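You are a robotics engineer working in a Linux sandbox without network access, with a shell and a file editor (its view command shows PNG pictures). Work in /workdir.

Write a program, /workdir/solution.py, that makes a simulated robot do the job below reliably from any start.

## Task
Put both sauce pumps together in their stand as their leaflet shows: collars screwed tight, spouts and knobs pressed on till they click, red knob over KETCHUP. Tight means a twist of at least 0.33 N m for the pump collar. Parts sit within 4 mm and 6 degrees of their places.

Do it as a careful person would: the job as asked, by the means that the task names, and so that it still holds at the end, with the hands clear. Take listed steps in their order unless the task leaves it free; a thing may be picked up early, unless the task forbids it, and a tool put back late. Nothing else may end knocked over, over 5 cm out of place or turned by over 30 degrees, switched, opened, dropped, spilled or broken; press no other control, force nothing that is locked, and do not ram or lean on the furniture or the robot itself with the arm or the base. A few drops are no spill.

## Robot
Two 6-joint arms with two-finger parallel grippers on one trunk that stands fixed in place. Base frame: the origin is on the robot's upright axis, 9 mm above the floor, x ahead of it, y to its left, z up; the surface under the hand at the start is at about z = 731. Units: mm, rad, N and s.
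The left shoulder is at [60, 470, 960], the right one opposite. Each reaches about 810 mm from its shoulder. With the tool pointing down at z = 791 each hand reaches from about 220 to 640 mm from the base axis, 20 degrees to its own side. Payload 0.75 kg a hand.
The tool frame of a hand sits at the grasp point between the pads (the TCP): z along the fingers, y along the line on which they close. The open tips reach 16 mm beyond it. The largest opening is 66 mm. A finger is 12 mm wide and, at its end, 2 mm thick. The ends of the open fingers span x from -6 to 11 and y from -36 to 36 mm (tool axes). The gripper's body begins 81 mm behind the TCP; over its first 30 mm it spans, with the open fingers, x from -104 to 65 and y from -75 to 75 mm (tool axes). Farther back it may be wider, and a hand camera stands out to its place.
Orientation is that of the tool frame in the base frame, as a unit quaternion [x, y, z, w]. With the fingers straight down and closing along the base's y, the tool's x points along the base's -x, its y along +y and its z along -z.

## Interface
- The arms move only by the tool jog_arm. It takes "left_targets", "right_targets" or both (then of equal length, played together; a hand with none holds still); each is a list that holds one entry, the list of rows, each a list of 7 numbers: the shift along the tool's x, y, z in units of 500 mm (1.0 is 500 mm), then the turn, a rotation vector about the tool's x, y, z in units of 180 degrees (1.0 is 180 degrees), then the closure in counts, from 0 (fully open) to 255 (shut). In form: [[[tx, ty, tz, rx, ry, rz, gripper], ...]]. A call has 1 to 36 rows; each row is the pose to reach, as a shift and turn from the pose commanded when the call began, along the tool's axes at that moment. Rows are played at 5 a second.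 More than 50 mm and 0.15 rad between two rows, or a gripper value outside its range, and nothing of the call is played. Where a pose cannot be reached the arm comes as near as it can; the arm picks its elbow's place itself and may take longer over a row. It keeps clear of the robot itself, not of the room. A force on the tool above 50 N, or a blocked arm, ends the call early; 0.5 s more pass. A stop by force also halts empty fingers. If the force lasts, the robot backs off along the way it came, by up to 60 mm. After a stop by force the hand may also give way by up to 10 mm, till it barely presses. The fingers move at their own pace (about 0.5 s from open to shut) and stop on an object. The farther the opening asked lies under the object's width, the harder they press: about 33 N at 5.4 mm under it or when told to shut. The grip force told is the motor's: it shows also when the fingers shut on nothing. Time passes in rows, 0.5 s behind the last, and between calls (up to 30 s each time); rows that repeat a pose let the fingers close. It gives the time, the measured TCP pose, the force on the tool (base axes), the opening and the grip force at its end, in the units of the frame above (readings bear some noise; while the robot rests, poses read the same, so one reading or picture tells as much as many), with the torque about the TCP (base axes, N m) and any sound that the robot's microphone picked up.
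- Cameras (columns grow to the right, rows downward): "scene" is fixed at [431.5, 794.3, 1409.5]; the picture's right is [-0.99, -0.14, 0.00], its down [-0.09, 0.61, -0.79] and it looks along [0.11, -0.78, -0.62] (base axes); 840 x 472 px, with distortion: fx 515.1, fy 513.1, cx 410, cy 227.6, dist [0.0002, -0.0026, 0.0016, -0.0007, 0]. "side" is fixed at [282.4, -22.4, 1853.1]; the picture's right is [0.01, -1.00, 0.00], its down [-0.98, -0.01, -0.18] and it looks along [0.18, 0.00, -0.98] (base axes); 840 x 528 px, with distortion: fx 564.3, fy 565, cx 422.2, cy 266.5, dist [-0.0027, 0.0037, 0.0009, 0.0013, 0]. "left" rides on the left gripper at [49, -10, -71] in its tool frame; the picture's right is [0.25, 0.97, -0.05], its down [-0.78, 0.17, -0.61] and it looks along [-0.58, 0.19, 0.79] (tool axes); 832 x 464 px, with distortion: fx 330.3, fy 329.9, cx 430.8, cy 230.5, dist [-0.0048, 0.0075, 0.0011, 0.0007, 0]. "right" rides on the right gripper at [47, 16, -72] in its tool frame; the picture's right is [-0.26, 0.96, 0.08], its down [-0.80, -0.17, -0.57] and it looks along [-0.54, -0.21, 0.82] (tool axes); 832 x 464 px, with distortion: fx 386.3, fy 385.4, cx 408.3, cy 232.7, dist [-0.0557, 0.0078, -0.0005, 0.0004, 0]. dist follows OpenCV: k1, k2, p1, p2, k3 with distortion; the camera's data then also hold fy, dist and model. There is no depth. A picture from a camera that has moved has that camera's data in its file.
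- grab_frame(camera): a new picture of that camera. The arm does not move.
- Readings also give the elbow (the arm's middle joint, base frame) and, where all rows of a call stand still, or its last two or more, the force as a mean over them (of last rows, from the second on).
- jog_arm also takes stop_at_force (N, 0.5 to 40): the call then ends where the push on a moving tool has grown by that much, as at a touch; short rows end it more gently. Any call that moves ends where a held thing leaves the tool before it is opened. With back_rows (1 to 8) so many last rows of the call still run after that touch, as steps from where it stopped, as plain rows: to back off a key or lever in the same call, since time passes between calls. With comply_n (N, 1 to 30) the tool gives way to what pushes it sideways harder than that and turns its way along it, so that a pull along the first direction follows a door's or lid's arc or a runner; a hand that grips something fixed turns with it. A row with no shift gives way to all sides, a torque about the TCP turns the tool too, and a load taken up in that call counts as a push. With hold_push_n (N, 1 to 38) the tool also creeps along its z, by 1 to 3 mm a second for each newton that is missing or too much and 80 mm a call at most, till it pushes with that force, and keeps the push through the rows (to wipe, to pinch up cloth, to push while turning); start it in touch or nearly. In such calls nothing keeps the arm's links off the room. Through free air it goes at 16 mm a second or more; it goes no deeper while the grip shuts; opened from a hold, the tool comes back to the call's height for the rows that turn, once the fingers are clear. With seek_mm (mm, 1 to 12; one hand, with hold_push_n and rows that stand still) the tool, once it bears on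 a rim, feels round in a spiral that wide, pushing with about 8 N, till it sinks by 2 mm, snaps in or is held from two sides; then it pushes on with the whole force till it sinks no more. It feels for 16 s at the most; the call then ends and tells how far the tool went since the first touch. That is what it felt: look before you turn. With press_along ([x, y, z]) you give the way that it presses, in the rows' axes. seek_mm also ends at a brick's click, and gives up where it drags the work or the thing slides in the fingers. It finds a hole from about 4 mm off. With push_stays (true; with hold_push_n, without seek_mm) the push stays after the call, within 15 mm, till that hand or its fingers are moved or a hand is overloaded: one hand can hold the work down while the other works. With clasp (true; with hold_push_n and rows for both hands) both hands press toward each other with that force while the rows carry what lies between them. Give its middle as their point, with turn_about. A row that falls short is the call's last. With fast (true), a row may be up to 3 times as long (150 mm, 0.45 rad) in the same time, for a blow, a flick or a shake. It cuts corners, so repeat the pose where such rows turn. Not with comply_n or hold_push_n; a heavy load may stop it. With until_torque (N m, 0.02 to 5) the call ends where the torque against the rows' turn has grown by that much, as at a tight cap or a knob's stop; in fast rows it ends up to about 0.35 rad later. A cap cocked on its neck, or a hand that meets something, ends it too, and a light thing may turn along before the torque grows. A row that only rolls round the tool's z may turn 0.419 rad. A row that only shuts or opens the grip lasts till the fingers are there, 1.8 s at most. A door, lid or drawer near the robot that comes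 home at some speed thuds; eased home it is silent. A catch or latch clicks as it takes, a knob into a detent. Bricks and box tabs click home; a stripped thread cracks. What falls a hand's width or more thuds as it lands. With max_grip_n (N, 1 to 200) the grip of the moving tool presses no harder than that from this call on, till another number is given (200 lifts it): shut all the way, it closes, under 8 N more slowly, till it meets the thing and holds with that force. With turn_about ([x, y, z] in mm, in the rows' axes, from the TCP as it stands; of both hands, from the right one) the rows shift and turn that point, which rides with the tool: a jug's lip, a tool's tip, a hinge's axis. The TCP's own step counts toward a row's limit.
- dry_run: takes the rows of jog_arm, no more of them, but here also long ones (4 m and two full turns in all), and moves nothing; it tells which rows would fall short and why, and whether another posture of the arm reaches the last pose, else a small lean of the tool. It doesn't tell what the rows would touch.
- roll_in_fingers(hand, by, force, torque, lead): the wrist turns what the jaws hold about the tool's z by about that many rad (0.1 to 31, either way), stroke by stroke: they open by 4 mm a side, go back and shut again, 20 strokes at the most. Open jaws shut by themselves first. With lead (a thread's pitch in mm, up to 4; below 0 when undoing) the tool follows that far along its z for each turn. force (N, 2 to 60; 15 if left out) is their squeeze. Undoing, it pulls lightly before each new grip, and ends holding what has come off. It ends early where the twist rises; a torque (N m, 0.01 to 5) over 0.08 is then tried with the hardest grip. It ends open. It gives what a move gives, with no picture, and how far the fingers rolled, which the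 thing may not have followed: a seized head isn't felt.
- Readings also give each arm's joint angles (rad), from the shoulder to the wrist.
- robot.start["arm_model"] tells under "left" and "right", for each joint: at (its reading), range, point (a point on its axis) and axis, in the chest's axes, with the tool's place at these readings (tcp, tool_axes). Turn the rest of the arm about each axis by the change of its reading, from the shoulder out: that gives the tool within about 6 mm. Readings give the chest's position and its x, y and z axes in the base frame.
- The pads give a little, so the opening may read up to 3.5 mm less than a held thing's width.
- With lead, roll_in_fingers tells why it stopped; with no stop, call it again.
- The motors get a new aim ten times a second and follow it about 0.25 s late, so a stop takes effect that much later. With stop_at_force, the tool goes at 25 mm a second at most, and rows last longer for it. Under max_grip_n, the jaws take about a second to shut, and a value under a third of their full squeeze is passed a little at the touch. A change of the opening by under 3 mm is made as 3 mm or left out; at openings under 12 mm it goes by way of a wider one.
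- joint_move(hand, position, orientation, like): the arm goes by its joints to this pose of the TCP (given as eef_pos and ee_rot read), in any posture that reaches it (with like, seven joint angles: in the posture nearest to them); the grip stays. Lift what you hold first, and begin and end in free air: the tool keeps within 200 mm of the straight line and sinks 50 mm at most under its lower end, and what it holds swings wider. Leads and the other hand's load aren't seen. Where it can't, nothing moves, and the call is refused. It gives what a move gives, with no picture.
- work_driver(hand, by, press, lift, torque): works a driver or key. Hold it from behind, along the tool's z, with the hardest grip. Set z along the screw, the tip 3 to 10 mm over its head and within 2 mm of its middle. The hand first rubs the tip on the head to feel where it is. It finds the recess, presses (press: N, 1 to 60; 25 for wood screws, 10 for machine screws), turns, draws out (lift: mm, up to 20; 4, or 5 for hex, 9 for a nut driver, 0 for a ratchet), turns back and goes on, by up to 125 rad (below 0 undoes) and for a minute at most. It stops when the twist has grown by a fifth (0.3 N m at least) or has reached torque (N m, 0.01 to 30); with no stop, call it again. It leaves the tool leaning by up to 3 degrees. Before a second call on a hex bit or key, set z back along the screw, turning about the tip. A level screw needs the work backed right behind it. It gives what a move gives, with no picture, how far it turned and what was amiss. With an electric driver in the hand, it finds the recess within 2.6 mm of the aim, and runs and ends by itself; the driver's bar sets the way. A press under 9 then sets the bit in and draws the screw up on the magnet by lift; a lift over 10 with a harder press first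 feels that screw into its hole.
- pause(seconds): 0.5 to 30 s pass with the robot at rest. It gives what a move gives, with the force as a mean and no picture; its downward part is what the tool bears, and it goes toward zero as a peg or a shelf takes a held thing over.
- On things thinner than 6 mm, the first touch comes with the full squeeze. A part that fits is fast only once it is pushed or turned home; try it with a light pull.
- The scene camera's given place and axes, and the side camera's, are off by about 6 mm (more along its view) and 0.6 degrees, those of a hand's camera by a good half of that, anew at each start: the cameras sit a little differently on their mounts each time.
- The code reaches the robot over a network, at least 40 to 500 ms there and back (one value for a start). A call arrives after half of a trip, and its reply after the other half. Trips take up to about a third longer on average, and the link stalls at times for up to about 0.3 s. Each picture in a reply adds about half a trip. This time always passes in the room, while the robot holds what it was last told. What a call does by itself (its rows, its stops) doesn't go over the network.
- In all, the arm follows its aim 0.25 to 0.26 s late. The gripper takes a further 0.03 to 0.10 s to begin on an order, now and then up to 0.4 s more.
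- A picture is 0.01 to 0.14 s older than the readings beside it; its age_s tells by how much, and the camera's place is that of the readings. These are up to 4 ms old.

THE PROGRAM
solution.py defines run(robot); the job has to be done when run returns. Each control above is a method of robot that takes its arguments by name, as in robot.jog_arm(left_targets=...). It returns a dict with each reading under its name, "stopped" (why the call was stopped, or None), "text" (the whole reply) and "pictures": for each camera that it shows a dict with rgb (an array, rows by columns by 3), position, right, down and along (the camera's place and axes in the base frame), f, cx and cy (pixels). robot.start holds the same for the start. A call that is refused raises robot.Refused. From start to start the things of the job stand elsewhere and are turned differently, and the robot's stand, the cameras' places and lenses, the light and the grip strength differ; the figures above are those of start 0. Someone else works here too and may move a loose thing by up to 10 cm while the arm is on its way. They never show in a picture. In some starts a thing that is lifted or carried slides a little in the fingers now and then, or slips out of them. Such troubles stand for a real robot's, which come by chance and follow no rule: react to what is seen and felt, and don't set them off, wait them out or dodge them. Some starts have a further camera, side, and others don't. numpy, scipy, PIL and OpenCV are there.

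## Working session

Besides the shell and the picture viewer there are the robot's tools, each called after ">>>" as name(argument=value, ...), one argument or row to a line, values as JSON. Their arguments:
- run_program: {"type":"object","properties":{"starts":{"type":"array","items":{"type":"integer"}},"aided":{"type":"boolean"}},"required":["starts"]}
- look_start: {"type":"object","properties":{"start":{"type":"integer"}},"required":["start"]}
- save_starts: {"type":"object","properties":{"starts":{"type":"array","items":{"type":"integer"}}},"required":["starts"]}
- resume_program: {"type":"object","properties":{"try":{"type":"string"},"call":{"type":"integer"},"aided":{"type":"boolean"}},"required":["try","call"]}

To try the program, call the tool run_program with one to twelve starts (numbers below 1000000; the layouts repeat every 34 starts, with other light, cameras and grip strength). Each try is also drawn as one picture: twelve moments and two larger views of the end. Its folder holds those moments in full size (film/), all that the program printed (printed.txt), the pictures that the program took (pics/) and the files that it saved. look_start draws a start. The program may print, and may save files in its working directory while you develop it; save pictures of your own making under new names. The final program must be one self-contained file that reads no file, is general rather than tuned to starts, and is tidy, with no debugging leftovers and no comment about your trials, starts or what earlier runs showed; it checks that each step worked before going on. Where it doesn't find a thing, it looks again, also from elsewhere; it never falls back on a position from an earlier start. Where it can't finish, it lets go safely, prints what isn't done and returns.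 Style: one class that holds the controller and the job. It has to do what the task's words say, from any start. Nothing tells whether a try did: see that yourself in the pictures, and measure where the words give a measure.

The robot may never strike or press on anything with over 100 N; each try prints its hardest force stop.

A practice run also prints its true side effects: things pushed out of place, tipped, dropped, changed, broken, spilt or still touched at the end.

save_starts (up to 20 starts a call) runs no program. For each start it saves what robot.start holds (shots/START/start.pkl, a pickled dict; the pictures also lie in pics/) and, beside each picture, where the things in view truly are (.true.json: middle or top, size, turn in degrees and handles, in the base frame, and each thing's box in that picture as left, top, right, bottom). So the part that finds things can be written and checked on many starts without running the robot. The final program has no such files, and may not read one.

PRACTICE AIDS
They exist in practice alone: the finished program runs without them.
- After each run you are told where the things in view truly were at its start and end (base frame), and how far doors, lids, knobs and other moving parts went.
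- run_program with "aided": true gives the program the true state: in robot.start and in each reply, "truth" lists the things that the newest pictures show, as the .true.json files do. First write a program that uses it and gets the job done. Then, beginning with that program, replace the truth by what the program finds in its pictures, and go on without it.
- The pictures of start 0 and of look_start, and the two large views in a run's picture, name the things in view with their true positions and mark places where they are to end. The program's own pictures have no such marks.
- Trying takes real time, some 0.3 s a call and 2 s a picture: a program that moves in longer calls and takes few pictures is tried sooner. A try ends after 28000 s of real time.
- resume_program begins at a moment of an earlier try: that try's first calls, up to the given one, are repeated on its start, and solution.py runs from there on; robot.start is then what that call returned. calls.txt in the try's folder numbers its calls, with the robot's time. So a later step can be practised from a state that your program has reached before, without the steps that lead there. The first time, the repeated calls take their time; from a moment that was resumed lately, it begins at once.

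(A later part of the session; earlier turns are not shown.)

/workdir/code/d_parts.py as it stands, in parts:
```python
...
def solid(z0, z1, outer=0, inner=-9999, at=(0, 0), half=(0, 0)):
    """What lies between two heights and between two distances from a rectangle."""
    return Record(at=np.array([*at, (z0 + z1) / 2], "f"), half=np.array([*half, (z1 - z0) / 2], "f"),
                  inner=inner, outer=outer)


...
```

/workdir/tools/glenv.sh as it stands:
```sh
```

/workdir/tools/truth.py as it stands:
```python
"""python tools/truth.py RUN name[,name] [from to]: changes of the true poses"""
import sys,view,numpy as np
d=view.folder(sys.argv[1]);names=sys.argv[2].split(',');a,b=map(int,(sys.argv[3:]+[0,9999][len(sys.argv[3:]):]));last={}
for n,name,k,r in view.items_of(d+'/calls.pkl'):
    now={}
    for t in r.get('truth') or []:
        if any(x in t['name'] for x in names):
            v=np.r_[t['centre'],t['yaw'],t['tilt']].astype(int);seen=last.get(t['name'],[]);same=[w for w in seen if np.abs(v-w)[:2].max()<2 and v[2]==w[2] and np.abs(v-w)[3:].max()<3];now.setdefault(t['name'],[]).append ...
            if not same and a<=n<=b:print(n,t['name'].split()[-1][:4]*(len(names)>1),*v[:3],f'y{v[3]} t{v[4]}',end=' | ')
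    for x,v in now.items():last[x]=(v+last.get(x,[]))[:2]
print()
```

View /workdir/v/a.png

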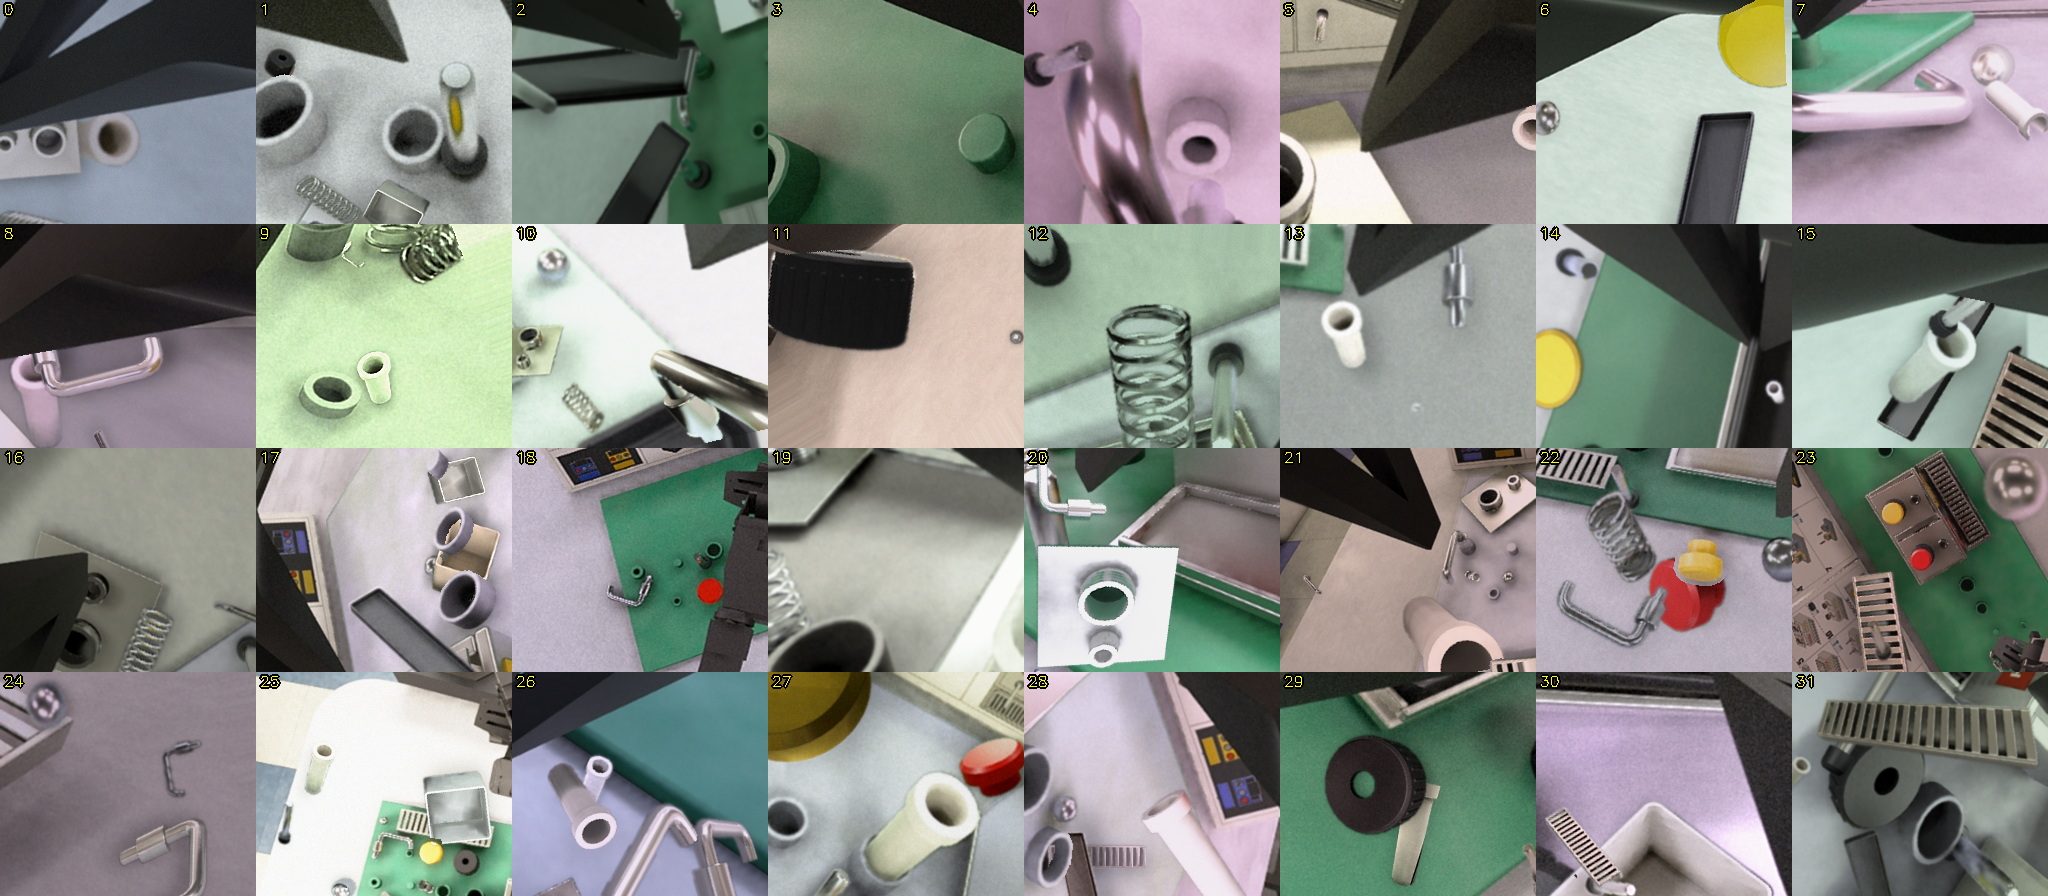

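```bash
cd /workdir && . tools/env.sh && train2 n6 30000 .002 .65 data/n5.npy
a=$(grep -m1 "put_in spout" runs/021_start75/trace.txt | awk '{print $1}'); ts_ 021_75 $a 1105 150 | grep -v "real\|glide\|^[0-9]* look\| hop \|recover\|open_to\|park\|xx \(pick\|glide\|travel\|carry\|check_seat\|close_in\|approach\)" | head -70; python tools/truth.py 021_75 spout $a 1105 | cut -c1-2500
```

```text
766 pose_in knob [-0.1 -0. -0. -0.3 0.8 -0.4] 0.5603448275862069
766 put_in spout 1
766 pose_in spout [-38.1 -88. 112.8 -52.5 385.5 -105.6] None
766 plan spout#32 [553.9 42.1 851.4] t180 a160 4 -> {cost=23.35 arm=left grip=299 spot=[553.3 342.5 752.2] t180 a160} 
766 pick L spout#32 299
774 set_down L arr(1, 4, 4)
775 REFUSED joint_move it found no way there; nothing moved
789 pose_in spout [-3.2 -0.8 -147.8 14.9 320.3 -101.4] 0.5540540540540541
789 plan spout#32 [552.4 41.1 851. ] t180 a159 6 -> {cost=2.81 arm=left grip=24 spot=None} 
789 pick L spout#32 24
799 insert L spout#1
810 xx insert RuntimeError('the spout has slid in the grip')
811 insert L spout#1
821 xx insert RuntimeError('the spout has slid in the grip')
822 set_down L arr(96, 4, 4)
834 pose_in spout [0.7 -1.5 29.4 10.1 319. -101.7] 0.6666666666666666
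834 plan spout#32 [554.2 42. 851.1] t180 a159 8 -> {cost=1.76 arm=left grip=24 spot=None} 
834 pick L spout#32 24
841 !! stopped in row 6 (left hand): the held thing L the tool; the commanded pose is now the measured one
844 seek spout#32
848 find spout#32 0.58 [581.7 363.1 760.2] tilt 89.5 yaw 8.5 
848 pose_in spout [89.6 2.8 4.5 42.8 340. -94.3] 0.5846153846153846
848 plan spout#32 [554.2 42. 851.1] t180 a160 10 -> {cost=11.50 arm=left grip=982 spot=None} 
848 pick L spout#32 982
856 insert L spout#1
868 press L [538.3 55.3 900.1] t91 a-87 10
873 check_seat spout#32 L right
875 pose_in spout [0. 0. 0. -0. 0. 2.] 0.23275862068965517
875 push_home spout#32
881 press L [548.9 40.5 891.9] t40 a4 40
888 !! None heard: snap
888 xx press RuntimeError('the L arm was left short of its aim')
888 xx push_home RuntimeError('the L arm was left short of its aim')
891 push_home spout#32
896 press L [547. 40.9 891.9] t41 a2 40
904 xx press RuntimeError('the L arm was left short of its aim')
904 xx push_home RuntimeError('the L arm was left short of its aim')
907 push_home spout#32
912 press L [546.7 39.7 891.8] t42 a2 40
920 xx press RuntimeError('the L arm was left short of its aim')
920 xx push_home RuntimeError('the L arm was left short of its aim')
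923 push_home spout#32
928 press L [546.5 38.7 891.9] t42 a3 40
935 xx press RuntimeError('the L arm was left short of its aim')
935 xx push_home RuntimeError('the L arm was left short of its aim')
938 push_home spout#32
943 press L [546.3 38.8 891.9] t42 a2 40
951 xx press RuntimeError('the L arm was left short of its aim')
951 xx push_home RuntimeError('the L arm was left short of its aim')
954 push_home spout#32
959 press L [550. 41.4 892.1] t41 a1 40
966 xx press RuntimeError('the L arm was left short of its aim')
966 xx push_home RuntimeError('the L arm was left short of its aim')
969 push_home spout#32
974 press L [549.7 40.1 892. ] t42 a1 40
982 xx press RuntimeError('the L arm was left short of its aim')
982 xx push_home RuntimeError('the L arm was left short of its aim')
985 push_home spout#32
990 press L [549.1 40.2 891.9] t41 a2 40
1001 1604.9 check_seat spout#32 left
1002 1604.9 look L stand 0.73 spo32:0.44
1002 1604.9 pose_in spout [0.8 -1.5 -1.8 -0.4 0.4 1.7] 0.4444444444444444
1002 1604.9 -> True
1002 1604.9 put_in spout -1
1002 1604.9 choose spout#-1 -> spout#31 
1002 1604.9 pose_in spout [-14.9 -122.5 97.1 8.2 -318.5 -87.1] None
1002 1604.9 plan spout#31 [562. -60. 851.3] t180 a161 4 -> {cost=11.74 arm=right grip=730 spot=[599.8 -362.6 752.7] t180 a161} 
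1002 1604.9 pick R spout#31 730
1002 1604.9 approach R spout#31 {tips=arr(1200, 4, 4) widths=arr(1200,) openings=arr(1200,) costs=arr(1200,)} 730
1006 1613.8 travel R [547.4 -403.3 812.4] t51 a61 err [0.6 0.2 0.1] 
773  503 363 787 y60 t78 | 775  540 369 821 y108 t79 | 776  589 383 831 y127 t63 | 777  583 354 805 y124 t1 | 778  583 356 805 y124 t1 | 780  579 357 795 y125 t1 | 782  582 355 796 y124 t2 | 784  583 357 787 y125 t2 | 786  583 357 782 y125 t2 | 787  584 357 779 y125 t2 | 798  585 356 815 y125 t0 | 801  530 39 904 y-88 t1 | 805  530 39 894 y-88 t2 | 807  530 39 895 y-88 t2 | 808  531 39 885 y-88 t2 | 811  531 39 904 y-88 t1 | 813  531 39 905 y-88 t1 | 816  531 39 895 y-88 t1 | 819  531 39 885 y-88 t1 | 822  530 40 904 y-87 t1 | 824  537 325 807 y-56 t1 | 825  537 325 809 y-56 t1 | 827  537 324 798 y-57 t1 | 829  537 325 787 y-56 t1 | 831  537 325 782 y-57 t1 | 832  535 326 778 y-59 t2 | 841  561 330 758 y43 t92 | 846  586 -398 755 y-60 t98 | 854  560 331 758 y52 t93 | 855  559 331 791 y53 t93 | 857  530 41 906 y-90 t1 | 862  533 40 896 y-88 t0 | 863  531 39 893 y-88 t0 | 866  532 39 885 y-88 t0 | 869  531 39 883 y-88 t1 | 870  531 39 878 y-89 t0 | 872  529 38 876 y-88 t5 | 882  530 39 877 y-89 t2 | 884  529 40 876 y-89 t4 | 885  529 40 874 y-90 t6 | 888  529 40 875 y-90 t5 | 889  530 38 876 y-90 t1 | 890  531 38 877 y-90 t0 | 899  530 39 876 y-90 t0 | 905  530 37 876 y-89 t0 | 906  531 37 877 y-89 t0 | 915  530 37 876 y-89 t0 | 922  531 36 877 y-89 t0 | 930  530 36 876 y-89 t0 | 937  530 36 877 y-89 t0 | 945  530 36 876 y-89 t0 | 952  534 39 876 y-90 t0 | 953  534 39 877 y-90 t0 | 962  533 39 876 y-90 t0 | 967  533 37 876 y-89 t0 | 968  533 37 877 y-89 t0 | 976  532 38 876 y-89 t0 | 984  532 37 877 y-89 t0 | 993  532 37 876 y-89 t0 | 999  531 38 880 y-89 t0 | 1000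  531 39 877 y-89 t0 | 1012  587 -397 787 y-60 t98 | 1014  703 -544 911 y-133 t110 | 1015  672 -575 863 y-126 t91 | 1016  579 -353 807 y-116 t4 | 1019  578 -352 798 y-117 t1 | 1021  577 -353 787 y-117 t1 | 1023  577 -353 781 y-117 t1 | 1024  576 -353 778 y-116 t2 | 1032  576 -353 779 y-114 t2 | 1033  575 -353 812 y-114 t2 | 1036  537 -66 903 y-86 t3 | 1040  538 -66 902 y-86 t3 | 1045  578 -354 804 y-112 t4 | 1048  577 -354 795 y-115 t1 | 1051  580 -353 792 y-115 t2 | 1054  576 -354 795 y-116 t1 | 1055  577 -354 796 y-116 t1 | 1057  581 -354 792 y-116 t2 | 1058  579 -354 792 y-115 t3 | 1060  576 -353 795 y-116 t1 | 1061  578 -354 796 y-116 t1 | 1063  580 -354 793 y-116 t1 | 1064  579 -353 792 y-116 t2 | 1066  578 -354 811 y-116 t1 | 1067  581 -381 805 y-56 t1 | 1068  579 -381 806 y-56 t1 | 1070  580 -382 797 y-56 t1 | 1072  579 -381 787 y-56 t1 | 1074  579 -381 783 y-57 t1 | 1075  578 -381 778 y-58 
```

```bash
cd /workdir && . tools/env.sh && cat tools/env.sh && tail -3 /tmp/train11.log && wc -l code/*.py
```

```text
. /workdir/tools/glenv.sh
export LP_NUM_THREADS=0 OPENBLAS_NUM_THREADS=1 MALLOC_MMAP_THRESHOLD_=1000000000 MALLOC_TRIM_THRESHOLD_=1000000000
bgrun(){ python -c "import subprocess,sys;subprocess.Popen(sys.argv[2:],stdout=open(sys.argv[1],'w'),stderr=subprocess.STDOUT,stdin=subprocess.DEVNULL,start_new_session=True,preexec_fn=lambda:__import__('os').nice(15))" "$@"; }
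waittrain(){ for i in $(seq 1 114); do pgrep -f "python3.13 tools/train.py" >/dev/null || break; sleep 5; done; }
train2(){ rm -f /dev/shm/n*.bin; bgrun /tmp/train11.log python tools/train.py "$@"; sleep 3; bgrun /tmp/train12.log python tools/train.py "$@"; }
export PYTHONPATH=$PYTHONPATH:/workdir/tools:/workdir/build
tr_(){ awk -v a=$2 -v b=$3 '$1>=a && $1<=b' $(python -c "import view;print(view.folder('$1'))")/trace.txt | grep -v " trace \|  -> (\[" | sed -E 's/ +/ /g;s/\[ /[/g;s/^ ([0-9]+) [0-9.]+/\1/;s/ \([0-9.]+s\)//;s/ left / L /;s/ right / R /' | cut -c1-${4:-150}; }
ts_(){ tr_ $1 $2 $3 200 | grep -v "^[0-9]* travel\|^[0-9]* watch\|^[0-9]* find .* 0.00 \|^[0-9]* approach \| withdraw \|^[0-9]* -> \|^[0-9]* carry\|^[0-9]* choose" | awk '/glide/{sub(/\] \[[^]]*\] F/,"] F");sub(/Mz [^ ]* /,"")} {print}' | cut -c1-${4:-130}; }
   317 code/a_geom.py
    98 code/b_sight.py
   108 code/c_arms.py
   150 code/d_parts.py
   350 code/e_know.py
   230 code/f_move.py
    90 code/g_plan.py
   478 code/h_job.py
     5 code/z_end.py
  1826 total
```

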